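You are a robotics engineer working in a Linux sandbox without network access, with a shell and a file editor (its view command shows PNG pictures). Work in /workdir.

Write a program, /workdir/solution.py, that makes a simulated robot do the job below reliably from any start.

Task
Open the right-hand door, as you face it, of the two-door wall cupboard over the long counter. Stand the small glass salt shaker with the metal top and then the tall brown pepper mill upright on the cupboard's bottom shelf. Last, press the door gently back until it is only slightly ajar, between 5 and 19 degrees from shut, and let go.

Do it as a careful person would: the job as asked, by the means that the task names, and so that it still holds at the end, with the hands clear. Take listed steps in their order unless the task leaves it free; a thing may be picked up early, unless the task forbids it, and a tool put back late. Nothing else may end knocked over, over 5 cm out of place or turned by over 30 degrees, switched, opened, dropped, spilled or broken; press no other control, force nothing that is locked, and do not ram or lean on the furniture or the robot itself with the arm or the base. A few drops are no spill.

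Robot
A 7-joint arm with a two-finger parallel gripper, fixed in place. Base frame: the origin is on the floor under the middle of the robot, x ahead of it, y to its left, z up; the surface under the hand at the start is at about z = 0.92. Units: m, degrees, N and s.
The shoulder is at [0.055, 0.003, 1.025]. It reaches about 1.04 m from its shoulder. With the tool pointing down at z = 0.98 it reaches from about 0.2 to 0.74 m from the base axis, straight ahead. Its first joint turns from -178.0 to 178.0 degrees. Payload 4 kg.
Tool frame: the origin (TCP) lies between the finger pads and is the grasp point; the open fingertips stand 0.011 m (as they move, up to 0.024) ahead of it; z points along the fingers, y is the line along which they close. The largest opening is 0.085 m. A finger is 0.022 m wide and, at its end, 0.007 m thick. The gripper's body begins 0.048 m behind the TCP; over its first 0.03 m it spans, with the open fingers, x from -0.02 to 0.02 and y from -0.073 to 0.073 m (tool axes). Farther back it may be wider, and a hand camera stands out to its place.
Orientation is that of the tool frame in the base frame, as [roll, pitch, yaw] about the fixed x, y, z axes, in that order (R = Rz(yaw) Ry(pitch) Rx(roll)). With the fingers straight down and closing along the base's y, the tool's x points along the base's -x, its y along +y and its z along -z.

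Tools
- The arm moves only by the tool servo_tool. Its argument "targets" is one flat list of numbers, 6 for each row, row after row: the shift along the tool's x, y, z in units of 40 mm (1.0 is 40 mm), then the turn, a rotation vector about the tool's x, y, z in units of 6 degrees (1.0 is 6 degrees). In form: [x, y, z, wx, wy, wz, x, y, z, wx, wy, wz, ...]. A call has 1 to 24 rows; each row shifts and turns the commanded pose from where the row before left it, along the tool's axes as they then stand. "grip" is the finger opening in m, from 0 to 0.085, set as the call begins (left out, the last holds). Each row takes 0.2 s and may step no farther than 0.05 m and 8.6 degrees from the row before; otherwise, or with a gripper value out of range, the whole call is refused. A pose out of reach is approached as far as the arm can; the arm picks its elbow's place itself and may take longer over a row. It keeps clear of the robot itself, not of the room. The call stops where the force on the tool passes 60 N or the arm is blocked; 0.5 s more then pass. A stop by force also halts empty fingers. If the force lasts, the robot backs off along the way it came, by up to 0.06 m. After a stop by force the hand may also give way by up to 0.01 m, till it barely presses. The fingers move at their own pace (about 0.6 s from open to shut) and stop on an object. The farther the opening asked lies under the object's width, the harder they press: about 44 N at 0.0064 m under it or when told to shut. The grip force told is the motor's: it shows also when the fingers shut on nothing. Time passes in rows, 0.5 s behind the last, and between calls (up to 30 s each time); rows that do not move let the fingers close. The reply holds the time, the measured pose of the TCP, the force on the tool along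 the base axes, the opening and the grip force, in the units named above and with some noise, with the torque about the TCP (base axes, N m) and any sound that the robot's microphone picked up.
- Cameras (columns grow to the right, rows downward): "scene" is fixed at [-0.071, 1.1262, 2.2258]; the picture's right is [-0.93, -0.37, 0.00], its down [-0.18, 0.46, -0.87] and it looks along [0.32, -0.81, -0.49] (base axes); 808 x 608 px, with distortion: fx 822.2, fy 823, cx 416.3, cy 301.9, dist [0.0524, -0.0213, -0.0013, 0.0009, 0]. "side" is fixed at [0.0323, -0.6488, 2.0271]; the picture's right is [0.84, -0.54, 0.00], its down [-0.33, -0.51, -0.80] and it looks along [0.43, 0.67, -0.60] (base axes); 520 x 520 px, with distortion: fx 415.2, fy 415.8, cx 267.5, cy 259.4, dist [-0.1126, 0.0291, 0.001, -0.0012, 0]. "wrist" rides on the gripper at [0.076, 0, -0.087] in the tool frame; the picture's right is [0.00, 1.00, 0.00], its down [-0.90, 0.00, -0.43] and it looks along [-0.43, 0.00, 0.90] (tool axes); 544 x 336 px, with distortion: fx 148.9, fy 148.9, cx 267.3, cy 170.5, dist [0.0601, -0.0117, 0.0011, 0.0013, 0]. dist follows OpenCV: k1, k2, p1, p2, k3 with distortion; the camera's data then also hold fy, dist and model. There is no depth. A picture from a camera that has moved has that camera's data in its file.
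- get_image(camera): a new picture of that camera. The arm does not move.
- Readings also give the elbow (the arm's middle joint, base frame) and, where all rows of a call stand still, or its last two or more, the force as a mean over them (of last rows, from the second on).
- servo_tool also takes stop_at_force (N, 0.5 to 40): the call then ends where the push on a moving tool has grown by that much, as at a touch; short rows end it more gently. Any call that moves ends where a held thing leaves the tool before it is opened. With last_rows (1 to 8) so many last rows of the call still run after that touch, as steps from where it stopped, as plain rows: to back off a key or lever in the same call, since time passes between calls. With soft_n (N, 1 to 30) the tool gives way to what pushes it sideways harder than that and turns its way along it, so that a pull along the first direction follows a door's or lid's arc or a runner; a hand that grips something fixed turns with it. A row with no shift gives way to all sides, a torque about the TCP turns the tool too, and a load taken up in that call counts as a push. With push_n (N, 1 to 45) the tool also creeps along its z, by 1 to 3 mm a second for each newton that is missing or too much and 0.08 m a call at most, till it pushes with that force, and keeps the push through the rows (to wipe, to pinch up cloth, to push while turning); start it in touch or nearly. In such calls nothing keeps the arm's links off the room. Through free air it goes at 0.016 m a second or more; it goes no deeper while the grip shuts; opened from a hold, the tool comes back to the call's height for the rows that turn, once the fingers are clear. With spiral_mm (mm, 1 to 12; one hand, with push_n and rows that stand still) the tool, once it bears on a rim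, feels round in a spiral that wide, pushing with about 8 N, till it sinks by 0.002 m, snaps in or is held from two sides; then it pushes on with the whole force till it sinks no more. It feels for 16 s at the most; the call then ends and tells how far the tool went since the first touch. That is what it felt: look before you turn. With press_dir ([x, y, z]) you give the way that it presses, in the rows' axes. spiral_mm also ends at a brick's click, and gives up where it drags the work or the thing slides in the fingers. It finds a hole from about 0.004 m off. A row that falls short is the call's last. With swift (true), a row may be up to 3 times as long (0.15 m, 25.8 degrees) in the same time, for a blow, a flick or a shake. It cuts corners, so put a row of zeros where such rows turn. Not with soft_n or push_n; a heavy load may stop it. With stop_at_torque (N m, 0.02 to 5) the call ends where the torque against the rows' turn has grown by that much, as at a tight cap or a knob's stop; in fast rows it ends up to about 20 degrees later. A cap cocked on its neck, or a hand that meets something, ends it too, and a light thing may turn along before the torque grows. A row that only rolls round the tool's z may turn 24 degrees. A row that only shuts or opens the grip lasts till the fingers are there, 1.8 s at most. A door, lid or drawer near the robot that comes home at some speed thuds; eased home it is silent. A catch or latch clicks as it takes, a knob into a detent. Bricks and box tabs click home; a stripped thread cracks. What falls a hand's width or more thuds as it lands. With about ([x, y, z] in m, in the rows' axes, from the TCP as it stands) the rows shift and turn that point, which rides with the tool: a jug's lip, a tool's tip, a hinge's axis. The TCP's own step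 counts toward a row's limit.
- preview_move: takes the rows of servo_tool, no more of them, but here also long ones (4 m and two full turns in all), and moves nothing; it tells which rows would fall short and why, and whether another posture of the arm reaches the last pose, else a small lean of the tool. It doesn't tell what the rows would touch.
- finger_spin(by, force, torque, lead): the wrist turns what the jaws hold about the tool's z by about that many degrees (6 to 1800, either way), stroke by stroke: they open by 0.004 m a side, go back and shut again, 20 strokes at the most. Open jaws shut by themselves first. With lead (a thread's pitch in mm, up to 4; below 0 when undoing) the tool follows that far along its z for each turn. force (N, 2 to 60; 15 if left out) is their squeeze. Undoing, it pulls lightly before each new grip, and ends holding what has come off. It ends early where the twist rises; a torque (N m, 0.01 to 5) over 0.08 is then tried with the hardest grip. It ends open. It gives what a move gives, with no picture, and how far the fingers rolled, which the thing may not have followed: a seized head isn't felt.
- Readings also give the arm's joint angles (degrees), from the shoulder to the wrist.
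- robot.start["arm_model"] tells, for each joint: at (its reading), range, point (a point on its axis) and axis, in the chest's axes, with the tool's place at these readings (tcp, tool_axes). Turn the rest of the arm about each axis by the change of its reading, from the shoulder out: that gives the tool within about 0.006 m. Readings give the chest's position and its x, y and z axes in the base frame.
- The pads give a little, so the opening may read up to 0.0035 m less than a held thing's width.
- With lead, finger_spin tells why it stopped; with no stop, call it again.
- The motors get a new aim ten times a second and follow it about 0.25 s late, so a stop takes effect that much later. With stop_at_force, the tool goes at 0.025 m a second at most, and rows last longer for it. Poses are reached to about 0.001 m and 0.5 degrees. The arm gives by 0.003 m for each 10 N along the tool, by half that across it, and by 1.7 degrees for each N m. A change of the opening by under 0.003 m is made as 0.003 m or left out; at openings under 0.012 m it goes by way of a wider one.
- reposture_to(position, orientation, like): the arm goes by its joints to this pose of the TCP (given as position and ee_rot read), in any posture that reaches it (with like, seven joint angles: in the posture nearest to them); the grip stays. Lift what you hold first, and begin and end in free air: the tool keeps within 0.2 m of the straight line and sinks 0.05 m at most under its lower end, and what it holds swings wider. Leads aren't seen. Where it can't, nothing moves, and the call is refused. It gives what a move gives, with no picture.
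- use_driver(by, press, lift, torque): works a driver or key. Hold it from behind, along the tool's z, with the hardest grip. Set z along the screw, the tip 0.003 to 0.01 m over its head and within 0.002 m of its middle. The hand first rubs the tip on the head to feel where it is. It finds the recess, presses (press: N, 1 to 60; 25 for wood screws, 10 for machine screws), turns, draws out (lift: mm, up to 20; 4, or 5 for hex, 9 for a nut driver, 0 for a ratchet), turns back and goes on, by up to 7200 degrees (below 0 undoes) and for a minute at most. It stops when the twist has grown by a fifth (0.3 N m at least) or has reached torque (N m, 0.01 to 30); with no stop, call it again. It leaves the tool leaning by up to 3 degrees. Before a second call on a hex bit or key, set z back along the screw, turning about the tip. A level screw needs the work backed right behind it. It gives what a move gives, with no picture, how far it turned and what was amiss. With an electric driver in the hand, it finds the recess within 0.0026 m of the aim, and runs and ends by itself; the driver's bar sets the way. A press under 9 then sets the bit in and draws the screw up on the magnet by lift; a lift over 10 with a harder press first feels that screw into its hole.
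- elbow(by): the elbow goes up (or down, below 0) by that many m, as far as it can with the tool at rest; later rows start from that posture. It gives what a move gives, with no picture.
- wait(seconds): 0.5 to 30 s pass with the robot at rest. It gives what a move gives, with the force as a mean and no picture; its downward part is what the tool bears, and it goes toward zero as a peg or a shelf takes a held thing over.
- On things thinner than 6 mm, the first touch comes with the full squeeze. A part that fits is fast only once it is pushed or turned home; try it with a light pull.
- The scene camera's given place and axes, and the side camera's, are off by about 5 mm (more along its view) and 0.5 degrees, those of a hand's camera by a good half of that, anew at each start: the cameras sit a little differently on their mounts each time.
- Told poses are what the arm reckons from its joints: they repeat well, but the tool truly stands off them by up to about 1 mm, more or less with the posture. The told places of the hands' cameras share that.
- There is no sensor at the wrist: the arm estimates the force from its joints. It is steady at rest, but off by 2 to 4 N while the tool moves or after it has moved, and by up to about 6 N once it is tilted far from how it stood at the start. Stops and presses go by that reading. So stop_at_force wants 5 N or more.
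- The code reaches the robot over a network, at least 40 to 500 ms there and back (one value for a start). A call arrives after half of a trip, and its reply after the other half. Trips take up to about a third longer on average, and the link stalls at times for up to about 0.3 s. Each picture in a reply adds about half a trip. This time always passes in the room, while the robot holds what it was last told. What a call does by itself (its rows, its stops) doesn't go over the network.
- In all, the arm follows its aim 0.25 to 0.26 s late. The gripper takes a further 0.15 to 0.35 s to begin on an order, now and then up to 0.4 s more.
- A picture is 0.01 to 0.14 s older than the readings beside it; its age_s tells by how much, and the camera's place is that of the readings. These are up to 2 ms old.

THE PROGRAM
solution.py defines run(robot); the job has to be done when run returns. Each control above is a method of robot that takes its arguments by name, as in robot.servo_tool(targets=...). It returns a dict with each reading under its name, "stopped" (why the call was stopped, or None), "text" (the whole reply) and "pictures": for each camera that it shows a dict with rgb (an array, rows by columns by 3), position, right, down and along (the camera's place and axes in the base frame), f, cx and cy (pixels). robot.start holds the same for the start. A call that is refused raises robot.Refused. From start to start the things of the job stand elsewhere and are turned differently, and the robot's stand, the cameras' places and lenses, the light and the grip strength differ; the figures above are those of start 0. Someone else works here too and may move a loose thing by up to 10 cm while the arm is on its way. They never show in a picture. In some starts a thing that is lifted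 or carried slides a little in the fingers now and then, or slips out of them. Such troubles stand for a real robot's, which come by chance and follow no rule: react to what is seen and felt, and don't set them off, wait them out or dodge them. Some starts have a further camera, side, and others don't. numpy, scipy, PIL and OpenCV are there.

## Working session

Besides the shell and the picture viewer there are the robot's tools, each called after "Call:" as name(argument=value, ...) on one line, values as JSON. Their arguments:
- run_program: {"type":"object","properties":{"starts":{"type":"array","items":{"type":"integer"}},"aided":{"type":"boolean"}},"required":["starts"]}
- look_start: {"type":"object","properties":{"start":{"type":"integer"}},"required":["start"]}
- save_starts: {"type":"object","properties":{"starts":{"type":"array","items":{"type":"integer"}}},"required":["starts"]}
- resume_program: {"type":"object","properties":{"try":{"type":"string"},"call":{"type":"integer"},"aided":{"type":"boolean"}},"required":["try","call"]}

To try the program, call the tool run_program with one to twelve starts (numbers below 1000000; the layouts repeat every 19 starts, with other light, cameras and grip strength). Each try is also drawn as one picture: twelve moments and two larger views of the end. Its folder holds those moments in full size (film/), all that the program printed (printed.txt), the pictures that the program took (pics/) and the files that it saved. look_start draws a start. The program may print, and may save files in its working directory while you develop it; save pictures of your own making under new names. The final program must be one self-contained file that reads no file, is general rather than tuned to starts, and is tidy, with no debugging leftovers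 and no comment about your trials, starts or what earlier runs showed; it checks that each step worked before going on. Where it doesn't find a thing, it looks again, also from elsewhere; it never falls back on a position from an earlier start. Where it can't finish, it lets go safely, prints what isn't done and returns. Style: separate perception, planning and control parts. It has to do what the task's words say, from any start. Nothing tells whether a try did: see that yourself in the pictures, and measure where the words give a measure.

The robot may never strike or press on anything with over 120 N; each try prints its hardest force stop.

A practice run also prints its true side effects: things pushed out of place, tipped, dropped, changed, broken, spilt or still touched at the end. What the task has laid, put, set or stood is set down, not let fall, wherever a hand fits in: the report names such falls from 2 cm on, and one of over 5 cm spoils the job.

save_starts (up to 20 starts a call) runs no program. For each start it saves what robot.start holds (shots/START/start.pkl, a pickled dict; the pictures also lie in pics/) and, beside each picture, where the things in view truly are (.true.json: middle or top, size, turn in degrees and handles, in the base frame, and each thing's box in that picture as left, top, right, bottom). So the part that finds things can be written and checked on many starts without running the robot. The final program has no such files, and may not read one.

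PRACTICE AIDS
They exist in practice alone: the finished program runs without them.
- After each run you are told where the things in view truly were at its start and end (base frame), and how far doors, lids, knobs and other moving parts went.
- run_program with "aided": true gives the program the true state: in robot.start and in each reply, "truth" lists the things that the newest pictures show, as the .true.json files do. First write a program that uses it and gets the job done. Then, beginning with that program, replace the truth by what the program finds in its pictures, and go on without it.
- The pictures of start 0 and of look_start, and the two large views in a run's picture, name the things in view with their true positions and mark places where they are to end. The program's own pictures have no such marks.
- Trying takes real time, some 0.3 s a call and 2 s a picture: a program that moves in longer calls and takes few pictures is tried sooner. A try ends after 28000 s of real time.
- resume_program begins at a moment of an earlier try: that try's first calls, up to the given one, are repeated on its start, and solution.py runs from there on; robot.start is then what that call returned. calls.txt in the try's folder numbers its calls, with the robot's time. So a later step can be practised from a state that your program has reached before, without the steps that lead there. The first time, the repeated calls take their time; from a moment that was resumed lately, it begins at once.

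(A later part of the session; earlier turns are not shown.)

```bash
cd /workdir && cat src/c_planning.py
```

```text
# ======================================================================================
# Planning
# ======================================================================================

class Arm:
    """Kinematics of the arm, for many postures at once."""

    def __init__(self, start):
        model = start["arm_model"]
        chest, origin = np.array(start["chest axes"]), np.array(start["chest position"])
        self.rest = np.radians(model["at"])
        self.limits = np.radians(model["range"])
        self.points = np.array(model["point"]) @ chest + origin
        self.axes = np.array(model["axis"]) @ chest
        self.axes /= np.linalg.norm(self.axes, axis=1, keepdims=True)
        self.tcp = np.array(model["tcp"]) @ chest + origin
        self.tool = Rotation.from_matrix((np.array(model["tool_axes"]) @ chest).T).as_matrix()
        self.skew = np.cross(np.eye(3), self.axes[:, None])

    def forward(self, q):
        """The TCP, the tool's axes, and a point on and the direction of each joint's axis."""
        turn = np.broadcast_to(np.eye(3), q.shape[:-1] + (3, 3))
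        shift = np.zeros(q.shape[:-1] + (3,))
        points, axes = [], []
        for j, skew in enumerate(self.skew):
            points.append(turn @ self.points[j] + shift)
            axes.append(turn @ self.axes[j])
            angle = (q[..., j] - self.rest[j])[..., None, None]
            turn = turn @ (np.eye(3) + np.sin(angle) * skew + (1 - np.cos(angle)) * (skew @ skew))
            shift = points[j] - turn @ self.points[j]
        return turn @ self.tcp + shift, turn @ self.tool, np.stack(points, -2), np.stack(axes, -2)

    @staticmethod
    def _rates(links):
        """How fast each joint shifts and turns the tool."""
        tcp, _, points, axes = links
        return np.concatenate([np.cross(axes, tcp[:, None] - points), axes], -1)

    def solve(self, q, poses, steps):
        """Reach the poses with the least joint motion, as the servo does.

        Returns the postures, their links, the error left, and how far they are from singular ones.
        """
        wanted = pose_axes(poses)
        for step in range(steps + 1):
            links = self.forward(q)
            rest = wanted @ links[1].swapaxes(1, 2)
            twist = (rest - rest.swapaxes(1, 2))[:, (2, 0, 1), (1, 2, 0)]
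            twist /= np.sqrt(np.maximum(1.0 + np.trace(rest, axis1=1, axis2=2), 1e-6))[:, None]
            error, rates = np.hstack([poses[:, :3] - links[0], twist]), self._rates(links)
            gram = rates.swapaxes(1, 2) @ rates + 1e-5 * np.eye(6)
            if step < steps:
                change = (rates @ np.linalg.solve(gram, error[..., None]))[..., 0]
                change /= np.maximum(1.0, np.abs(change).max(1, keepdims=True) / 0.6)
                q = np.clip(q + change, *self.limits.T)
        return q, links, np.linalg.norm(error, axis=1), np.sqrt(np.linalg.eigvalsh(gram)[:, 0])

    def swivel(self, q):
        """The elbow's height, the joint motion that raises it with the tool at rest, and how fast."""
        links = self.forward(q)
        points, axes = links[2:]
        direction = np.linalg.qr(self._rates(links), mode="complete")[0][..., 6]
        rate = (np.cross(axes[:, :3], points[:, 3:4] - points[:, :3])[..., 2] * direction[:, :3]).sum(1)
        return points[:, 3, 2], direction * np.sign(rate)[:, None], np.abs(rate)

    def slack(self, q):
        """The smallest distance of a joint from the end of its range."""
        return np.minimum(q - self.limits[:, 0], self.limits[:, 1] - q).min(-1)


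def box_distance(points, low, high):
    x, y, z = (np.maximum(np.maximum(low[k] - points[..., k], points[..., k] - high[k]), 0)
               for k in range(3))
    return np.sqrt(x * x + y * y + z * z)


def rod_distance(points, start, end):
    along, offset = np.subtract(end, start), points - start
    share = np.clip((offset * along).sum(-1) / (along * along).sum(-1), 0, 1)
    return np.linalg.norm(offset - share[..., None] * along, axis=-1)


def item_distance(points, item, spot):
    offset = points - spot.foot
    along = offset @ spot.axis
    aside = np.sqrt(np.maximum((offset * offset).sum(-1) - along * along, 0))
    return np.hypot(np.maximum(aside - item.radius, 0), np.maximum(np.maximum(-along, along - item.height), 0))


class Clearance:
    """Distances of the arm, the hand and its load, all taken as balls, from their surroundings."""

    ARM_BALLS, FINGER_BALLS = 11, 6
    FURNITURE = (                                                       # boxes, kitchen frame
        ((COUNTER_FRONT, -0.70, 0.0), (0.4, 0.9, COUNTER_Z)),           # counter
        ((0.14, -0.90, 0.0), (0.4, 0.9, 1.22)),                         # bottles at the wall
        ((-0.50, 0.86, 0.0), (0.4, 2.0, 1.15)),                         # cooker and pans
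        ((-0.20, 0.85, 1.55), (0.4, 2.0, 2.5)),                         # cooker hood
        ((0.26, -2.0, 0.0), (0.4, 2.0, 2.5)),                           # wall and its rail
        ((-2.0, -2.0, 0.0), (0.4, -0.80, 2.5)),                         # end wall
        ((DOOR_THICKNESS, 0.0, DOOR_BOTTOM), (0.4, 0.4, SHELF_Z)),      # bottom shelf
        ((0.0, 0.0, DOOR_BOTTOM), (0.4, 0.028, 2.5)),                   # side and hinges
        ((0.03, 0.0, 1.694), (0.4, 0.4, 2.5)),                          # upper shelves
        ((0.0, 0.4, DOOR_BOTTOM), (0.4, CUPBOARD_WIDTH, 2.5)),          # left half
        ((-0.045, 0.428, 1.485), (0.0, 0.442, 1.655)))                  # left handle
    LOOSE = ((COUNTER_FRONT + 0.01, -0.9, 0.0), (0.4, 0.9, COUNTER_Z + PEPPER.height))
    DOOR = (((0.0, 0.0, DOOR_BOTTOM), (DOOR_THICKNESS, DOOR_WIDTH, DOOR_TOP)),
            ((-0.045, 0.355, 1.485), (0.0, 0.369, 1.655)))
    STAND = (((-0.05, 0.16, 0.7), (-0.05, 0.16, 1.5), 0.032),           # rods, base frame: mast
             ((-0.025, 0.125, 1.55), (-0.025, 0.195, 1.55), 0.072))    # head on the mast

    def __init__(self, room, hand, aloft=False):
        """Aloft, the space that loose things may take up on the counter is shunned as well.

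        It is out of bounds while an item's place is unknown, and else counts as a little tight.
        """
        self.room = room
        self.boxes = self.FURNITURE + (((room.clutter, -0.9, 0.0), (0.4, 0.9, 1.075)),)
        all_known = len(room.spots) + bool(hand.item) == 2
        self.loose_gap = np.inf if not aloft else 0.033 if all_known else -np.inf
        self.hand_balls = self._hand_balls(hand)
        arm_radii = [0.058, 0.056, 0.058, 0.06, 0.06, 0.058, 0.052, 0.05, 0.05, 0.048, 0.048]
        self.radii = np.r_[arm_radii, self.hand_balls[:, 3]]

    @staticmethod
    def _hand_balls(hand):
        """Rows of x, y, z in the tool frame and the radius, the fingers first."""
        half = hand.gap / 2
        advance = np.sqrt(0.0575 ** 2 - (half - 0.0055) ** 2) - 0.044
        finger = [(half + 0.002, advance + 0.002, 0.011), (half + 0.004, advance - 0.018, 0.012),
                  (half + 0.017, advance - 0.040, 0.015), (0.04 + 0.4 * half, -0.058, 0.016),
                  (0.056, -0.08, 0.016)]
        balls = [(0.0, side * y, z, r) for y, z, r in finger for side in (1, -1)]
        balls += [(0.0, 0.0, -0.08, 0.035), (0.0, 0.0, -0.12, 0.039), (0.0, 0.0, -0.165, 0.039),
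                  (0.0, 0.0, -0.21, 0.04), (0.0, 0.0, -0.255, 0.05), (-0.035, 0.0, -0.1, 0.023),
                  (0.076, 0.0, -0.095, 0.026), (0.055, 0.025, -0.148, 0.027),
                  (0.055, -0.025, -0.148, 0.027)]
        if hand.item:
            up, r = np.array([np.cos(hand.dip), 0.0, -np.sin(hand.dip)]), hand.item.radius
            balls += [(*(h - hand.drop) * up, r) for h in np.linspace(r, hand.item.height - r, 5)]
        return np.array(balls)

    def __call__(self, links, door=None):
        """The clearance of each ball. With door angles given, the fingers may touch the door."""
        tcp, tool, points, axes = links
        shoulder, elbow, wrist = points[:, 1:2], points[:, 3:4], points[:, 5:6]
        both = np.array([[1.0], [-1.0]])
        balls = np.concatenate([
            shoulder + np.array([[0.3], [0.55], [0.8]]) * (elbow - shoulder),
            elbow + 0.025 * both * axes[:, 3:4],
            elbow + np.array([[0.22], [0.42], [0.62], [0.8]]) * (wrist - elbow),
            wrist + 0.022 * both * axes[:, 5:6],
            tcp[:, None] + self.hand_balls[:, :3] @ tool.swapaxes(1, 2)], 1)
        local = self.room.kitchen.from_base(balls)
        gaps = [box_distance(local, *box) for box in self.boxes]
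        gaps += [item_distance(balls, item, spot) for item, spot in self.room.spots.items()]
        on_door = turned(local, -self.room.door if door is None else -door[:, None])
        to_door = np.minimum(*(box_distance(on_door, *box) for box in self.DOOR))
        if door is not None:
            to_door[:, self.ARM_BALLS:self.ARM_BALLS + self.FINGER_BALLS] = np.inf
        to_self = np.minimum(rod_distance(balls, shoulder, elbow),
                             rod_distance(balls, shoulder, shoulder - [0.0, 0.0, 0.4])) - 0.06
        to_self[:, :8] = np.inf
        for start, end, radius in self.STAND:
            to_self = np.minimum(to_self, rod_distance(balls, start, end) - radius)
        gaps += [to_door, np.maximum(box_distance(local, *self.LOOSE), self.loose_gap + self.radii)]
        # The arm also watches out for the robot itself, so half the margin will do there.
        return np.minimum(np.minimum.reduce(gaps) - self.radii, 2 * (to_self - self.radii))


@dataclass
class Option:
    """One way to do a manoeuvre."""
    cost: float
    choice: np.ndarray
    first: np.ndarray           # the posture at its beginning


class Manoeuvre:
    """A family of tool paths for the servo, one for each choice of values within bounds."""
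    bounds = ()

    def path(self, choice):
        """The poses, with the steps along the last axis but one."""
        raise NotImplementedError

    def doors(self, choice):
        """The door's angle at each step, where the hand works the door."""
        return None

    def dislike(self, choice):
        """The cost of a choice as such."""
        return 0.0

    def stages(self, room):
        """The room and the hand at each step."""
        raise NotImplementedError


def steps_between(first, last, count):
    """count evenly spaced poses after first, up to last."""
    share = np.arange(1, count + 1)[:, None] / count
    return first[..., None, :] + share * (last - first)[..., None, :]


class View(Manoeuvre):
    """Aim the hand's camera at a point of the kitchen frame.

    Chosen are the hand's heading and dip, and its distance from the point.
    """

    def __init__(self, room, point, headings, dips, distances):
        self.kitchen, self.point = room.kitchen, np.asarray(point, float)
        self.bounds = (headings, dips, distances)

    def path(self, choice):
        heading, dip, distance = choice[..., :1], choice[..., 1:2], choice[..., 2:3]
        poses = self.kitchen.pose(self.point, heading, dip)
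        poses[..., :3] -= distance[..., None] * pose_axes(poses)[..., 2]
        return poses

    def dislike(self, choice):
        low, high = np.array(self.bounds).T
        return (((2 * choice - low - high) / (high - low)) ** 2).sum(-1)

    def stages(self, room):
        return [(room, Hand())]


class Pull(Manoeuvre):
    """Take the handle, swing the door, and draw back. The hand swivels on the round bar.

    Chosen are the door's final angle, the hand's heading against the door at first and at last,
    and its dip.
    """
    GAP, RELEASE_GAP, HEIGHT = 0.05, 0.032, 1.55
    APPROACH, ARC = 4, 20

    def __init__(self, room, final_angles):
        self.kitchen, self.door = room.kitchen, room.door
        self.bounds = (final_angles, (-25 * DEG, 20 * DEG), (-68 * DEG, 20 * DEG), (-40 * DEG, 0.0))

    def doors(self, choice):
        share = np.r_[np.zeros(self.APPROACH), np.linspace(0, 1, self.ARC + 1), np.ones(3)]
        return self.door + share * (choice[..., :1] - self.door)

    def path(self, choice):
        door = self.doors(choice)
        share = (door - self.door) / (choice[..., :1] - self.door)
        heading = door + choice[..., 1:2] + share * (choice[..., 2:3] - choice[..., 1:2])
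        poses = self.kitchen.pose(turned([*HANDLE_XY, self.HEIGHT], door), heading, choice[..., 3:4])
        back = np.r_[np.linspace(0.13, 0, self.APPROACH + 1), np.zeros(self.ARC), 0.03, 0.06, 0.09]
        return shifted(poses, back)

    def dislike(self, choice):
        final, first, last, dip = choice.T
        return (3.0 * (self.bounds[0][1] - final) + 12.0 * np.maximum(88 * DEG - final, 0) + 3.0 * first ** 2
                + 0.5 * (dip + 15 * DEG) ** 2 + 8.0 * np.maximum(-last - 45 * DEG, 0) ** 2)

    def stages(self, room):
        return ([(room, Hand(self.GAP))] * (self.APPROACH + 1) + [(room, Hand(0.012))] * (self.ARC - 1)
                + [(room, Hand(self.RELEASE_GAP))] * 4)


class Press(Manoeuvre):
    """Press the door towards shut with the closed fingertips on its bottom rail, and draw back.

    Chosen are the distance from the hinge, the hand's heading against the door at first and at
    last, and its dip.
    """
    HEIGHT, STAND_OFF = 1.495, 0.07
    APPROACH, ARC = 2, 20
    bounds = ((0.22, 0.29), (-60 * DEG, 30 * DEG), (-35 * DEG, 35 * DEG), (-60 * DEG, -5 * DEG))

    def __init__(self, room, final):
        self.kitchen, self.door, self.final = room.kitchen, room.door, final

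    def doors(self, choice):
        angles = np.r_[[self.door] * self.APPROACH, np.linspace(self.door, self.final, self.ARC + 1),
                       [self.final] * 2]
        return np.broadcast_to(angles, choice.shape[:-1] + angles.shape)

    def path(self, choice):
        door, dip = self.doors(choice), choice[..., 3:4]
        share = (door - self.door) / (self.final - self.door)
        slant = choice[..., 1:2] + share * (choice[..., 2:3] - choice[..., 1:2])
        tip = ((0.024 * np.cos(dip) + 0.011 * np.abs(np.sin(dip))) * np.cos(slant)
               + 0.007 * np.abs(np.sin(slant)))
        off = self.STAND_OFF * np.r_[1.0, 0.5, np.zeros(self.ARC + 1), 0.6, 1.2]
        on_door = vectors(-tip - off, choice[..., :1], self.HEIGHT + 0.02 * np.sin(dip))
        return self.kitchen.pose(turned(on_door, door), door + slant, dip)

    def dislike(self, choice):
        radius, first, last, dip = choice.T
        return 5.0 * (0.29 - radius) + 1.0 * first ** 2 + 3.0 * last ** 2 + (dip + 25 * DEG) ** 2

    def stages(self, room):
        return [(room, Hand(0.0))] * (self.APPROACH + self.ARC + 3)


class Pick(Manoeuvre):
    """Come down to a standing item, grip it from the side and lift it.

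    Chosen are the heading, how far the item is brought in from the counter's edge on its way up,
    and, for the look from above that comes first, how far back and how much steeper the hand is.
    """
    HIGH, NEAR, GRIP = 0, 4, 6
    HIGH_Z, LIFT = 1.16, 0.21
    FREE_BEHIND = 0.055         # so far behind the grip the counter is taken to be free
< truncated lines 311-404 >
...(self.DOWN + 1), 0.04, 0.08, 0.1, 0.1]
        up = np.array([0.22, 0.175, 0.13, 0.09, 0.05, 0.015, 0.0, 0.005, 0.03, 0.12, 0.22])
        return shifted(self.down(choice), back, up)

    def dislike(self, choice):
        reach = np.linalg.norm(self.down(choice)[:, 0, :2], axis=1)
        return 10.0 * np.maximum(np.abs(reach - 0.5) - 0.05, 0)


@dataclass
class Plan:
    """A way to a manoeuvre, and the choice made for it."""
    cost: float
    manoeuvre: Manoeuvre
    choice: np.ndarray
    legs: np.ndarray            # rows: a pose to go straight to, then a height for the elbow (or NaN)
    last: np.ndarray            # the posture at the manoeuvre's end
    origin: int = 0             # which of the given beginnings it sets out from

    @property
    def path(self):
        return self.manoeuvre.path(self.choice)


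@dataclass
class Trials:
    """Many motions rehearsed side by side. One that fails gets an infinite cost."""
    q: np.ndarray
    pose: np.ndarray
    cost: np.ndarray
    origin: np.ndarray
    legs: np.ndarray            # a tuple of them for each trial
    tries: np.ndarray           # how often a search has gone on from each

    @classmethod
    def begin(cls, postures, poses, costs=0.0):
        q, poses = np.atleast_2d(postures, poses)
        legs, zeros = np.empty(len(q), object), np.zeros(len(q))
        legs.fill(())
        return cls(q.copy(), poses.copy(), zeros + costs, np.arange(len(q)), legs, zeros)

    def __getitem__(self, index):
        return Trials(*(values[index] for values in vars(self).values()))

    def __add__(self, other):
        return Trials(*map(np.concatenate, zip(vars(self).values(), vars(other).values())))

    @property
    def alive(self):
        return np.isfinite(self.cost)

    def thinned(self):
        """The cheapest of each group of trials that end in much the same posture."""
        order = np.argsort(self.cost)
        return self[order[np.unique(np.round(self.q[order] / 0.45), axis=0, return_index=True)[1]]]


class Rehearsal:
    """Works out what the arm will do on its way to a manoeuvre and in it, and what that costs."""

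    LEAST_GAP, TRAVEL_GAP, GOOD_GAP = 0.006, 0.018, 0.035
    LEAST_SLACK, TRAVEL_SLACK = 5 * DEG, 10 * DEG

    def __init__(self, arm, room, hand, manoeuvre, postures):
        self.arm, self.room, self.hand, self.manoeuvre = arm, room, hand, manoeuvre
        self.clearance = Clearance(room, hand, aloft=True)
        self.effort = 2.0 if hand.item else 1.0
        # A way may begin in a tighter spot than it would choose.
        self.least_gaps = np.minimum(self.TRAVEL_GAP, self.clearance(arm.forward(postures)).min(0) - 0.003)
        self.least_slack = min(self.TRAVEL_SLACK, arm.slack(postures).min() - 2 * DEG)

    def _step(self, trials, index, q, poses, clearance, door=None, travelling=True):
        """Move some trials on to poses near by; returns how strained they are there."""
        q, links, error, ease = self.arm.solve(q, poses, 2)
        gaps, slack = clearance(links, door), self.arm.slack(q)
        good = (error < 0.002) & (ease > 0.02) & (np.abs(q - trials.q[index]).max(1) < 25 * DEG)
        if travelling:
            good &= (gaps > self.least_gaps).all(1) & (slack > self.least_slack)
            gaps = gaps - 0.015
        else:
            good &= (gaps.min(1) > self.LEAST_GAP) & (slack > self.LEAST_SLACK)
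        trials.q[index], trials.pose[index] = q, poses
        trials.cost[index[~good]] = np.inf
        return (((np.maximum(self.GOOD_GAP - gaps, 0) / 0.02) ** 3).sum(1)
                + (np.maximum(22 * DEG - slack, 0) / (10 * DEG)) ** 2
                + (np.maximum(0.08 - ease, 0) / 0.03) ** 2)

    def travel(self, trials, legs):
        """Add a leg to each trial."""
        for k, leg in enumerate(legs):
            trials.legs[k] += (leg,)
        self._glide(trials, legs[:, :5])
        self._swivel(trials, legs[:, 5])

    def _glide(self, trials, ends):
        begins, span = trials.pose.copy(), ends - trials.pose
        trials.cost += self.effort * (travel_cost(span) + 0.1)
        counts = np.ceil(np.maximum(np.linalg.norm(span[:, :3], axis=1) / 0.045,
                                    np.linalg.norm(span[:, 3:], axis=1) / (9 * DEG)))
        for step in range(1, int(counts.max()) + 1):
            index = np.flatnonzero(trials.alive & (counts >= step))
            if not len(index):
                break
            poses = begins[index] + span[index] * (step / counts[index, None])
            strain = self._step(trials, index, trials.q[index], poses, self.clearance)
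            if self.hand.item:      # a load is carried over the counter rather than the floor
                strain += np.maximum(COUNTER_FRONT + 0.15 - self.room.kitchen.from_base(poses[:, :3])[:, 0], 0) / 0.05
            trials.cost[index] += 0.15 * strain

    def _swivel(self, trials, heights):
        index = np.flatnonzero(trials.alive & np.isfinite(heights))
        trials.cost[index] += 0.25 * self.effort
        for _ in range(24):
            height, direction, rate = self.arm.swivel(trials.q[index])
            rise = heights[index] - height
            busy = np.abs(rise) > 0.004
            trials.cost[index[busy & (rate < 0.008)]] = np.inf
            busy &= trials.alive[index]
            index, turn = index[busy], np.clip(rise[busy] / rate[busy], -0.2, 0.2)
            if not len(index):
                return
            moved = trials.q[index] + turn[:, None] * direction[busy]
            strain = self._step(trials, index, moved, trials.pose[index], self.clearance)
            trials.cost[index] += 0.15 * strain + 0.2 * self.effort * np.abs(turn)
        trials.cost[index] = np.inf

    def perform(self, trials, choices, begin=0):
        """Let each trial do the manoeuvre with its choice, from a step on."""
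        paths, doors = self.manoeuvre.path(choices), self.manoeuvre.doors(choices)
        worst = np.zeros(len(choices))
        for step, stage in list(enumerate(self.manoeuvre.stages(self.room)))[begin:]:
            index = np.flatnonzero(trials.alive)
            if not len(index):
                break
            strain = self._step(trials, index, trials.q[index], paths[index, step], Clearance(*stage),
                                None if doors is None else doors[index, step], travelling=False)
            trials.cost[index] += strain / paths.shape[1]
            worst[index] = np.maximum(worst[index], strain)
        trials.cost += 0.5 * worst + self.manoeuvre.dislike(choices)


def travel_cost(span):
    return np.linalg.norm(span[..., :3], axis=-1) + 0.25 * np.linalg.norm(span[..., 3:5], axis=-1)


def nearest_turn(angle, near):
    """The angle, give or take whole turns, that lies nearest to another."""
    return near + (angle - near + np.pi) % (2 * np.pi) - np.pi


class Planner:
    """Chooses how to do a manoeuvre and how to get there, by rehearsing many ways."""

    JOINT_WEIGHTS = np.array([1.0, 1.2, 0.7, 1.0, 0.5, 0.7, 0.35])
    MOST_GROWTHS = 30
    VIA_SPREAD = np.array([0.12, 0.12, 0.12, 0.5, 0.35])

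    def __init__(self, arm):
        self.arm = arm
        self.random = np.random.default_rng(0)

    def options(self, room, manoeuvre, count=1800):
        """Good ways to do a manoeuvre from unlike postures, however the arm got there; the best first."""
        low, high = np.array(manoeuvre.bounds).T
        hand = manoeuvre.stages(room)[0][1]
        rehearsal = Rehearsal(self.arm, room, hand, manoeuvre, self.arm.rest[None])
        arrival = rehearsal.clearance
        found = []
        for spread in (0.0, 0.2, 0.1):
            if found:
                parents = self.random.choice(found, count // 3)
                choices = self.random.normal([option.choice for option in parents], spread * (high - low))
                choices = np.clip(choices, low, high)
                seeds = self.random.normal([option.first for option in parents], 2 * spread)
            else:
                choices = self.random.uniform(low, high, (count, len(low)))
                seeds = self.random.uniform(*self.arm.limits.T, (count, 7))
            poses = manoeuvre.path(choices)[:, 0]
            first, links, _, _ = self.arm.solve(seeds, poses, 16)
            can_arrive = (arrival(links).min(1) > Rehearsal.TRAVEL_GAP) & (self.arm.slack(first) > Rehearsal.TRAVEL_SLACK)
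            trials = Trials.begin(first, poses, np.where(can_arrive, 0.0, np.inf))
            rehearsal.perform(trials, choices)
            found += [Option(*row) for row in zip(trials.cost, choices, first) if np.isfinite(row[0])]
            found = self._unlike(found, lambda option: option.first, 24)
        return found

    @staticmethod
    def _unlike(candidates, posture, most):
        kept = []
        for candidate in sorted(candidates, key=lambda candidate: candidate.cost):
            if all(np.abs(posture(candidate) - posture(other)).max() > 0.7 for other in kept):
                kept.append(candidate)
                if len(kept) == most:
                    break
        return kept

    def plans(self, room, hand, manoeuvre, options, starts, count=700):
        """Plans that end in unlike postures, the best first. starts are the Trials to set out from."""
        if not options:
            return []
        rehearsal = Rehearsal(self.arm, room, hand, manoeuvre, starts.q)
        tree, found = starts + starts[:0], []
        for growth in range(self.MOST_GROWTHS):
            found += self._finish(rehearsal, tree, options, count)
            best = min([plan.cost for plan in found], default=np.inf)
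            if best < starts.cost.min() + options[0].cost + rehearsal.effort * (0.5 + 0.4 * growth):
                break
            tree = (tree + self._grow(rehearsal, tree, options, count)).thinned()
        found = self._unlike(found, lambda plan: plan.last, 8)
        for spread in (0.6, 0.4, 0.2) if found else ():
            best = found[0]
            shorter = [replace(best, legs=np.delete(best.legs, k, 0)) for k in range(len(best.legs) - 1)]
            for plan in [best] + shorter:
                found += self._vary(rehearsal, starts, plan, spread, count // (3 if plan is best else 12))
            found = self._unlike(found, lambda plan: plan.last, 8)
        return found

    def _aim(self, rehearsal, tree, options, count):
        """Promising pairs of a trial and an option: the trials, and the choices, poses and postures."""
        choices, firsts = (np.array([getattr(option, name) for option in options]) for name in ("choice", "first"))
        goals = np.repeat(rehearsal.manoeuvre.path(choices)[None, :, 0], len(tree.q), 0)
        goals[..., 3] = nearest_turn(goals[..., 3], tree.pose[:, None, 3])
        costs = ((tree.cost + 0.4 * np.sqrt(tree.tries / 4))[:, None] + [option.cost for option in options]
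                 + rehearsal.effort * travel_cost(goals - tree.pose[:, None])
                 + 0.8 * np.linalg.norm((firsts - tree.q[:, None]) * self.JOINT_WEIGHTS, axis=2))
        odds = 1.0 / (0.7 + costs - costs.min()).ravel() ** 4
        trial, option = np.unravel_index(self.random.choice(odds.size, count, p=odds / odds.sum()), costs.shape)
        np.add.at(tree.tries, trial, 1)
        goals = goals[trial, option]
        turn = goals[:, 3] - tree.pose[trial, 3]
        goals[:, 3] -= 2 * np.pi * np.sign(turn) * (self.random.random(count) < 0.5 * np.abs(turn) / np.pi - 0.1)
        return replace(tree[trial], tries=np.zeros(count)), choices[option], goals, firsts[option]

    def _grow(self, rehearsal, tree, options, count):
        """Trials that go one leg farther, to a pose near by or on the way to the manoeuvre."""
        trials, _, goals, _ = self._aim(rehearsal, tree, options, count)
        share, spread = self.random.uniform((-0.6, 0.2), (1.0, 2.0), (count, 2)).T[..., None]
        vias = self.random.normal(trials.pose + np.maximum(share, 0) * (goals - trials.pose), spread * self.VIA_SPREAD)
        stay = self.random.random(count) < 0.1
        vias[stay] = trials.pose[stay]
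        heights = self.arm.swivel(trials.q)[0] + self.random.normal(0, 0.1, count)
        heights[~stay & (self.random.random(count) < 0.6)] = np.nan
        rehearsal.travel(trials, np.c_[self._level(rehearsal.hand, vias, trials.pose), heights])
        return trials[trials.alive]

    @staticmethod
    def _level(hand, poses, before):
        """The poses with a held item about upright, or at least no less so than before."""
        if hand.item:
            poses[..., 4] = np.clip(poses[..., 4], hand.dip - 12 * DEG, np.maximum(hand.dip + 12 * DEG, before[..., 4]))
        return poses

    def _finish(self, rehearsal, tree, options, count):
        """Plans in which the trials go straight on to the manoeuvre."""
        trials, choices, goals, firsts = self._aim(rehearsal, tree, options, count)
        choices = self._jitter(rehearsal.manoeuvre, choices, 0.25 * self.random.random((count, 1)) ** 2)
        heights = self.random.normal(self.arm.swivel(firsts)[0], 0.02)
        heights[self.random.random(count) < 0.5] = np.nan
        return self._conclude(rehearsal, trials, np.c_[goals, heights], choices)

    def _jitter(self, manoeuvre, choices, spread):
        low, high = np.array(manoeuvre.bounds).T
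        return np.clip(self.random.normal(choices, spread * (high - low)), low, high)

    def _conclude(self, rehearsal, trials, legs, choices):
        """Plans from trials with a last leg, which is bent to end where the manoeuvre begins."""
        goals = rehearsal.manoeuvre.path(choices)[:, 0]
        goals[:, 3] = nearest_turn(goals[:, 3], legs[:, 3])
        rehearsal.travel(trials, np.c_[goals, legs[:, 5]])
        rehearsal.perform(trials, choices)
        return [Plan(trials.cost[k], rehearsal.manoeuvre, choices[k], np.array(trials.legs[k]), trials.q[k],
                     trials.origin[k]) for k in np.flatnonzero(trials.alive)]

    def _vary(self, rehearsal, starts, plan, spread, count):
        """Plans much like the given one; the first that is tried is the plan itself."""
        spread = spread * np.linspace(0, 1, count)[:, None]
        trials = starts[np.full(count, plan.origin)]
        legs = self.random.normal(plan.legs, spread[:, None] * np.r_[self.VIA_SPREAD, 0.1])
        for k in range(len(plan.legs) - 1):
            rehearsal.travel(trials, self._level(rehearsal.hand, legs[:, k], trials.pose))
        return self._conclude(rehearsal, trials, legs[:, -1], self._jitter(plan.manoeuvre, plan.choice, spread / 2))

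    def review(self, room, hand, plan, start, count=1):
        """The plan, or with count > 1 the best one like it, as it goes from start; None if it fails."""
        rehearsal = Rehearsal(self.arm, room, hand, plan.manoeuvre, start.q)
        found = self._vary(rehearsal, start, replace(plan, origin=0), 0.2, count)
        return min(found, key=lambda plan: plan.cost, default=None)
```

```bash
cd /workdir && cat src/d_control.py && cat aid_job.py && cat cam.py dv.py mont.py t13.py
```

```text
# ======================================================================================
# Control
# ======================================================================================

class Driver:
    """Moves the arm and keeps its latest readings."""

    def __init__(self, robot, arm):
        self.robot, self.arm = robot, arm
        self.reading = robot.start
        self.aim = self.measured()

    def measured(self):
        """The TCP and the tool's axes as they read now."""
        turn = Rotation.from_euler("xyz", self.reading["ee_rot"], degrees=True)
        return np.array(self.reading["position"]), turn.as_matrix()

    @property
    def posture(self):
        return np.radians(self.reading["joint angles"])

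    @property
    def gap(self):
        return self.reading["finger_gap"]

    @property
    def force(self):
        return np.array(self.reading["force"])

    def picture(self, camera):
        return self.robot.get_image(camera=camera)["pictures"][camera]

    def grip(self, gap):
        self.reading = self.robot.servo_tool(targets=[0.0] * 18, grip=float(gap))

    def rest(self):
        self.reading = self.robot.wait(seconds=0.5)

    def follow(self, poses, stride=0.015, **options):
        """Run the tool straight from pose to pose. Tells whether it got to the last one."""
        aims = self._aims(np.atleast_2d(poses), stride)
        for k in range(0, len(aims), 24):
            rows = []
            for tcp, tool in aims[k:k + 24]:
                turn = Rotation.from_matrix(self.aim[1].T @ tool).as_rotvec()
                rows += [*((tcp - self.aim[0]) @ self.aim[1] / 0.04), *(turn / (6 * DEG))]
                self.aim = tcp, tool
            self.reading = self.robot.servo_tool(targets=[float(v) for v in rows], **options)
            if self.reading["stopped"] or np.linalg.norm(self.measured()[0] - self.aim[0]) > 0.012:
                self.aim = self.measured()
                return False
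        return True

    def _aims(self, poses, stride):
        aims = [self.aim]
        for end, tool in zip(poses[:, :3], pose_axes(poses)):
            begin, before = aims[-1]
            turn = Rotation.from_matrix(before.T @ tool).as_rotvec()
            count = int(max(np.linalg.norm(end - begin) / stride, np.linalg.norm(turn) / (4 * DEG))) + 1
            aims += [(begin + share * (end - begin), before @ Rotation.from_rotvec(share * turn).as_matrix())
                     for share in np.arange(1, count + 1) / count]
        return aims[1:]

    def hop(self, posture):
        """Go by the joints to a posture near by. Tells whether the arm got there."""
        tcp, tool, _, _ = self.arm.forward(posture)
        with warnings.catch_warnings():
            warnings.simplefilter("ignore")     # a level hand is at the gimbal lock of these angles
            orientation = Rotation.from_matrix(tool).as_euler("xyz", degrees=True)
        try:
            self.reading = self.robot.reposture_to(position=tcp.tolist(), orientation=orientation.tolist(),
                                                   like=np.degrees(posture).tolist())
        except self.robot.Refused:
            return False
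        self.aim = self.measured()
        return not self.reading["stopped"] and np.abs(self.posture - posture).max() < 20 * DEG

    def hops(self, way):
        """The way in pieces so short that the tool neither strays nor sinks much in one."""
        pieces, ahead = [way[0]], list(way[1:])
        while ahead:
            tcp = self.arm.forward(np.linspace(pieces[-1], ahead[0], 12))[0]
            strays = np.linalg.norm(tcp - np.linspace(tcp[0], tcp[-1], 12), axis=1).max() > 0.08
            sinks = tcp[:, 2].min() < min(tcp[0, 2], tcp[-1, 2]) - 0.02
            if strays or sinks or np.abs(ahead[0] - pieces[-1]).max() > 70 * DEG:
                ahead.insert(0, (pieces[-1] + ahead[0]) / 2)
            else:
                pieces.append(ahead.pop(0))
        return pieces[1:]

import pickle,time
np.set_printoptions(precision=4,suppress=True,linewidth=200)
class Spy:
    def __init__(s,r): s.r=r; s.start=r.start; s.Refused=r.Refused; s.log=[]; s.pics=[]; s.truth={}; s.tr(r.start); s.last=r.start; s.tag=''
    def tr(s,o):
        for x in o.get('truth') or []: s.truth[x['name']]=x
    def __getattr__(s,n):
        def f(**kw):
            try: o=getattr(s.r,n)(**kw)
            except s.Refused as e: print('  REFUSED',n,e); raise
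            s.tr(o); oo={k:v for k,v in o.items() if k!='pictures'}; s.log.append((n,kw,oo))
            if n=='get_image':
                p=dict(o['pictures'][kw['camera']]); p['rgb']=cv2.imencode('.png',p['rgb'])[1]
                s.pics.append(dict(cam=kw['camera'],pic=p,tag=s.tag,truth=dict(s.truth),seen=[x['name'] for x in o.get('truth') or []],reading={k:v for k,v in s.last.items() if k not in('pictures','truth')},call=len(s.log)))
            else:
                s.last=o; extra=[k+':'+str(o[k]) for k in o if k not in s.start and k not in('joints allow a turn about the tool\'s z of','truth')]
                print('  %d %s t%.0f'%(len(s.log),n[:5],o['t']),o['position'],'F',o['force'],'g',o['finger_gap'],o['finger_force'],np.round(o['joint angles']).astype(int),('dq %.0f'%np.abs(np.array(o['joint angles'])-kw['like']).max()) if 'like' in kw else '',o['stopped'] or '',*extra)
            return o
        return f
def run(robot):
    spy=Spy(robot)
    try: job(spy)
    finally: pickle.dump(dict(log=spy.log,pics=spy.pics),open('dump.pkl','wb'))
def job(spy):
    arm=Arm(spy.start); pl=Planner(arm); dr=Driver(spy,arm)
    d=spy.truth['right pantry cupboard door']; piv=np.array(d['pivot']); h=np.array(d['handles'][0])-piv
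    K=Kitchen(piv[0],piv[1],np.radians(round(np.degrees(np.arctan2(h[1],h[0])-np.arctan2(0.362,-0.038)))))
    foot=lambda it: np.array(spy.truth[it.name]['centre'][:2]+[spy.truth[it.name]['foot_top_z'][0]])
    room=Room(K,0.,{it:foot(it) for it in(SALT,PEPPER)})
    def look(tag,*cams):
        spy.tag=tag
        for c in cams or['wrist']: dr.picture(c)
        print(tag,'door',spy.truth['right pantry cupboard door']['now'],[(spy.truth[i.name]['centre'],spy.truth[i.name]['tilt']) for i in(SALT,PEPPER)])
    def go(m,room,hand,opts=None):
        opts=opts or pl.options(m,room,dr.posture); barred=[]
        for _ in range(4):
            o,way=pl.route(room,hand,dr.posture,opts,barred); print('go',type(m).__name__,o.cost,o.choice,len(way))
            for q in dr.hops(way):
                if not dr.hop(q):
                    barred.append(q)
                    if hand.item and dr.gap<0.02: look('lost','wrist','scene'); raise Trouble('lost')
                    break
            else: return o
        raise Trouble('go')
    spy.tag='start'
    for c,p in spy.start['pictures'].items():
        p=dict(p); p['rgb']=cv2.imencode('.png',p['rgb'])[1]; spy.pics.append(dict(cam=c,pic=p,tag='start',truth=dict(spy.truth),seen=[],reading={k:v for k,v in spy.start.items() if k not in('pictures','truth')},call=0))
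    go(View(room,(0,0.4,1.6),(-50*DEG,50*DEG),(-40*DEG,0.),(0.26,0.40)),room,Hand()); look('cupboard')
    m=Pull(room,(70*DEG,100*DEG)); o=go(m,room,Hand()); P=m.path(o.choice); look('handle_far')
    dr.follow(P[:3],grip=m.GAP); look('handle_near'); dr.follow(P[3:5]); dr.grip(0)
    for k in range(5,25,5): dr.follow(P[k:k+5])
    dr.grip(m.RELEASE_GAP); dr.follow(P[25:]); look('opened','wrist','scene'); room=replace(room,door=o.choice[0]); print('pred',np.degrees(o.last))
    for it in (SALT,PEPPER):
        lane=(0.215,0.32) if it is SALT else (0.09,0.32)
        dr.grip(FULL_GAP)
        for tries in range(3):
            if tries==0:
                go(View(room,K.from_base(foot(it))+[0,0,0.03],(-130*DEG,130*DEG),(35*DEG,65*DEG),(0.27,0.35)),room,Hand()); look('survey '+it.name,'wrist','scene')
            room=room.with_item(it,foot(it)); best=[]
            for dip in it.dips:
                m=Pick(it,room.feet[it],dip); po=pl.options(Place(room,m.hand,lane),room.without(it),dr.posture)
                if po:
                    op=pl.options(m,room,dr.posture)
                    if op: best.append((op[0].cost+po[0].cost,m,op))
            print([(b[0],b[1].dip) for b in best]); _,m,op=min(best,key=lambda b:b[0])
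            o=go(m,room,Hand(),op); look('pick_far '+it.name)
            if np.linalg.norm(foot(it)-m.foot)>0.005: print('MOVED'); continue
            P=m.path(o.choice); dr.follow(P[:m.NEAR+1]); look('pick_near '+it.name)
            if np.linalg.norm(foot(it)-m.foot)>0.005: print('MOVED2'); dr.follow(P[:m.NEAR][::-1]); continue
            break
        dr.follow(P[m.NEAR+1:m.GRIP+1],0.01); look('pick_at '+it.name); dr.grip(0); look('gripped '+it.name)
        dr.follow(P[m.GRIP+1:]); look('lifted '+it.name); print('pred',np.degrees(o.last))
        room=room.without(it); m2=Place(room,m.hand,lane); o=go(m2,room,m.hand); look('carried '+it.name); P=m2.path(o.choice)
        dr.follow(P[:m2.OVER+1],0.01); look('over '+it.name); dr.rest()
        dr.follow(shifted(P[m2.DOWN],up=-0.008),0.001,stop_at_force=6); dr.rest()
        dr.grip(m2.gap); dr.follow(P[m2.DOWN+1:],0.01); look('placed '+it.name); room=room.with_item(it,m2.foot(o.choice)); print('want',room.feet[it],'pred',np.degrees(o.last))
    dr.grip(0); m=Press(room,12*DEG); o=go(m,room,Hand(0.)); P=m.path(o.choice); look('press_far')
    dr.follow(P[:23],0.008); look('pressed')
    dr.follow(P[23:]); spy.wait(seconds=5); look('end','wrist','scene')
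import numpy as np, cv2, json, glob, pickle
from mont import load, mont, save
def proj(c,X):
    X=np.asarray(X,float); d=X-c['position']; z=d@c['along']; x=d@c['right']/z; y=d@c['down']/z
    k1,k2,p1,p2,k3=c['dist']; r2=x*x+y*y; g=1+k1*r2+k2*r2**2+k3*r2**3
    u=c['f']*(x*g+2*p1*x*y+p2*(r2+2*x*x))+c['cx']; v=c['fy']*(y*g+p1*(r2+2*y*y)+2*p2*x*y)+c['cy']
    bad=(z<0.01)|(r2>((c['rgb'].shape[1]**2+c['rgb'].shape[0]**2)/4/c['f']**2*1.25))
    return np.where(bad[...,None],np.nan,np.stack([u,v],-1))
def ray(c,uv):
    K=np.array([[c['f'],0,c['cx']],[0,c['fy'],c['cy']],[0,0,1]])
    n=cv2.undistortPointsIter(np.array(uv,float).reshape(-1,1,2),K,np.array(c['dist'],float),None,None,(3,50,1e-9))[:,0]
    d=n[:,:1]*c['right']+n[:,1:]*c['down']+c['along']; d/=np.linalg.norm(d,axis=1)[:,None]
    return d if np.ndim(uv)>1 else d[0]
def tri(obs):
    A=np.zeros((3,3));b=np.zeros(3)
    for c,uv in obs:
        d=ray(c,uv); M=np.eye(3)-np.outer(d,d); A+=M; b+=M@c['position']
    X=np.linalg.solve(A,b); return X,[np.linalg.norm(proj(c,X)-uv) for c,uv in obs]
def truth(i):
    T={}
    for f in glob.glob(f'shots/{i}/pics/*.true.json'):
        for t in json.load(open(f))['things']: T[t['name']]=t
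    return T
def kframe(d):
    piv=np.array(d['pivot']); h=np.array(d['handles'][0])-piv
    yaw=np.arctan2(h[1],h[0])-np.arctan2(0.362,-0.038)-np.radians(d['now']); yaw=np.radians(np.round(np.degrees(yaw)/5)*5) if d['now']==0 else yaw
    return np.array([piv[0],piv[1],yaw])
def k2b(K,X):
    X=np.asarray(X,float);c,s=np.cos(K[2]),np.sin(K[2])
    return np.stack([K[0]+c*X[...,0]-s*X[...,1],K[1]+s*X[...,0]+c*X[...,1],X[...,2]],-1)
def b2k(K,X):
    X=np.asarray(X,float);c,s=np.cos(K[2]),np.sin(K[2]);x=X[...,0]-K[0];y=X[...,1]-K[1]
    return np.stack([c*x+s*y,-s*x+c*y,X[...,2]],-1)
def warp(c,X):
    uv=np.nan_to_num(proj(c,X),nan=-10).astype(np.float32)
    return cv2.remap(c['rgb'],uv[...,0],uv[...,1],cv2.INTER_CUBIC)
def line(im,c,a,b,col=(0,255,0),s=1):
    uv=proj(c,np.linspace(a,b,20)); uv=uv[np.isfinite(uv[:,0])]
    if len(uv)>1: cv2.polylines(im,[((uv*s+(s-1)/2)*16).astype(np.int32)],False,col,1,cv2.LINE_AA,4)
def box(im,c,lo,hi,f=lambda x:x,col=(0,255,0),s=1):
    import itertools
    V=np.array(list(itertools.product(*zip(lo,hi))))
    for i in range(8):
        for j in range(i):
            if (V[i]!=V[j]).sum()==1: line(im,c,f(V[i]),f(V[j]),col,s)
def grid(im,xs,ys,step=0.1,col=(255,255,0)):
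    im=im.copy()
    for v in np.arange(np.ceil(min(xs)/step),np.floor(max(xs)/step)+1)*step:
        i=int(np.argmin(abs(xs-v))); im[:12,i]=col; im[::10,i]=col; cv2.putText(im,'%.2f'%v,(i+2,22),0,0.38,col,1)
    for v in np.arange(np.ceil(min(ys)/step),np.floor(max(ys)/step)+1)*step:
        i=int(np.argmin(abs(ys-v))); im[i,:12]=col; im[i,::10]=col; cv2.putText(im,'%.2f'%v,(2,i-2),0,0.38,col,1)
    return im
import pickle,sys,numpy as np,cv2
from mont import mont,save
def dump(p):
    D=pickle.load(open(p+'/dump.pkl','rb'))
    for x in D['pics']:
        x['pic']['rgb']=cv2.imdecode(x['pic']['rgb'],1)
    return D
if __name__=='__main__':
    D=dump(sys.argv[1]); W=[x for x in D['pics'] if x['cam']=='wrist']
    print(len(W),[x['tag'] for x in W])
    for k in range(0,len(W),9):
        save('v/w%d.png'%(k//9),mont([x['pic']['rgb'] for x in W[k:k+9]],3,None,[x['tag'] for x in W[k:k+9]]))
import pickle, sys, numpy as np, cv2
def load(i): return pickle.load(open(f'shots/{i}/start.pkl','rb'))
def mont(ims,cols,w=None,labels=None):
    out=[]
    for k,im in enumerate(ims):
        if w: im=cv2.resize(im,(w,int(im.shape[0]*w/im.shape[1])),interpolation=cv2.INTER_AREA if w<im.shape[1] else cv2.INTER_CUBIC)
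        im=im.copy()
        if labels: cv2.putText(im,str(labels[k]),(5,22),0,0.7,(255,255,0),2)
        out.append(im)
    H=max(i.shape[0] for i in out);W=max(i.shape[1] for i in out)
    rows=(len(out)+cols-1)//cols
    M=np.zeros((H*rows,W*cols,3),np.uint8)
    for k,im in enumerate(out): M[k//cols*H:k//cols*H+im.shape[0],k%cols*W:k%cols*W+im.shape[1]]=im
    return M
def save(n,im): cv2.imwrite(n,im[...,::-1])
if __name__=='__main__':
    ids=[0,1,2,4,5,6,7,8,9,10,11,12,13,14,15,16,17,18,19]
    save('v/sceneA.png',mont([load(i)['pictures']['scene']['rgb'] for i in ids[:9]],3,600,ids[:9]))
    save('v/sceneB.png',mont([load(i)['pictures']['scene']['rgb'] for i in ids[9:18]],3,600,ids[9:18]))
    save('v/wrist.png',mont([load(i)['pictures']['wrist']['rgb'] for i in ids[:18]],4,450,ids))
import os; os.environ['OMP_NUM_THREADS']='1'
import sys,time
exec(open('src/a_shapes.py').read()+open('src/c_planning.py').read())
from cam import load,truth,kframe
np.set_printoptions(precision=2,suppress=True,linewidth=220)
V=os.environ.get('V')
def one(i):
    st=load(i); T=truth(i); arm=Arm(st); pl=Planner(arm); K=Kitchen(*kframe(T['right pantry cupboard door']))
    room=Room(K,0.,{it:Spot(np.array(T[it.name]['centre'][:2]+[0.92])) for it in(SALT,PEPPER)})
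    S=[Trials.begin(np.radians(st['joint angles']),np.r_[st['position'],np.pi,np.pi/2])]; out=[]
    def show(p,t,o): 
        out.append('%s %.1f/%.1f L%dE%d %.0fs'%(type(p.manoeuvre).__name__[:4],p.cost,o[0].cost,len(p.legs),np.isfinite(p.legs[:,5]).sum(),time.time()-t))
        if V: print(out[-1],p.choice,np.degrees(p.last).round()); print(p.legs)
    def adv(p):
        e=p.path[-1].copy(); S[0]=Trials.begin(p.last,e)
    def go(m,hand=Hand()):
        t=time.time(); o=pl.options(room,m); P=pl.plans(room,hand,m,o,S[0])
        if not P: out.append('FAIL %s %d'%(type(m).__name__,len(o))); raise Trouble
        show(P[0],t,o); adv(P[0]); return P[0]
    try:
        go(View(room,(0,0.4,1.6),(-50*DEG,50*DEG),(-40*DEG,0.),(0.26,0.40)))
        p=go(Pull(room,(70*DEG,100*DEG))); room=replace(room,door=p.choice[0]); out.append('%.0f'%np.degrees(room.door))
        for it in (SALT,PEPPER):
            lane=(0.215,0.32) if it is SALT else (0.09,0.32)
            t=time.time(); best=[]
            if os.environ.get('LIE'):
                h=np.random.uniform(-np.pi,np.pi); ax=np.array([np.cos(h),np.sin(h),0]); room=room.with_item(it,Spot(room.spots[it].foot+[0,0,it.radius]-ax*it.height/2,ax))
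            for dip in it.dips:
                m=(Pick if room.spots[it].upright else PickLying)(room,it,dip); m2=Place(room,m.hand,lane); po=pl.options(room.without(it),m2); op=pl.options(room,m) if po else []
                if op: best.append((op[0].cost+po[0].cost,m,op,m2,po))
            for _,m,op,m2,po in sorted(best,key=lambda b:b[0]):
                P=pl.plans(room,Hand(),m,op,S[0])
                if not P:
                    out.append('fail pick')
                    if V:
                        print('from',np.degrees(S[0].q).round())
                        for o in op[:10]: print('  opt %.1f'%o.cost,o.choice,np.degrees(o.first).round(),arm.forward(o.first)[2][3])
                    continue
                t2=time.time(); Q=pl.plans(room.without(it),m.hand,m2,po,Trials.begin([p.last for p in P],[p.path[-1] for p in P],[p.cost for p in P]))
                if Q: break
                out.append('fail place')
            else: out.append('FAIL %d'%len(best)); raise Trouble
            q=Q[0]; p=P[q.origin]; show(p,t,op); q.cost-=p.cost; show(q,t2,po); out.append('d%.0f'%np.degrees(m.dip)); adv(q); room=room.with_item(it,m2.spot(q.choice))
        go(Press(room,12*DEG),Hand(0.))
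    except Trouble: pass
    print(i,' | '.join(out),flush=True)
for a in sys.argv[1:]: one(int(a))
```

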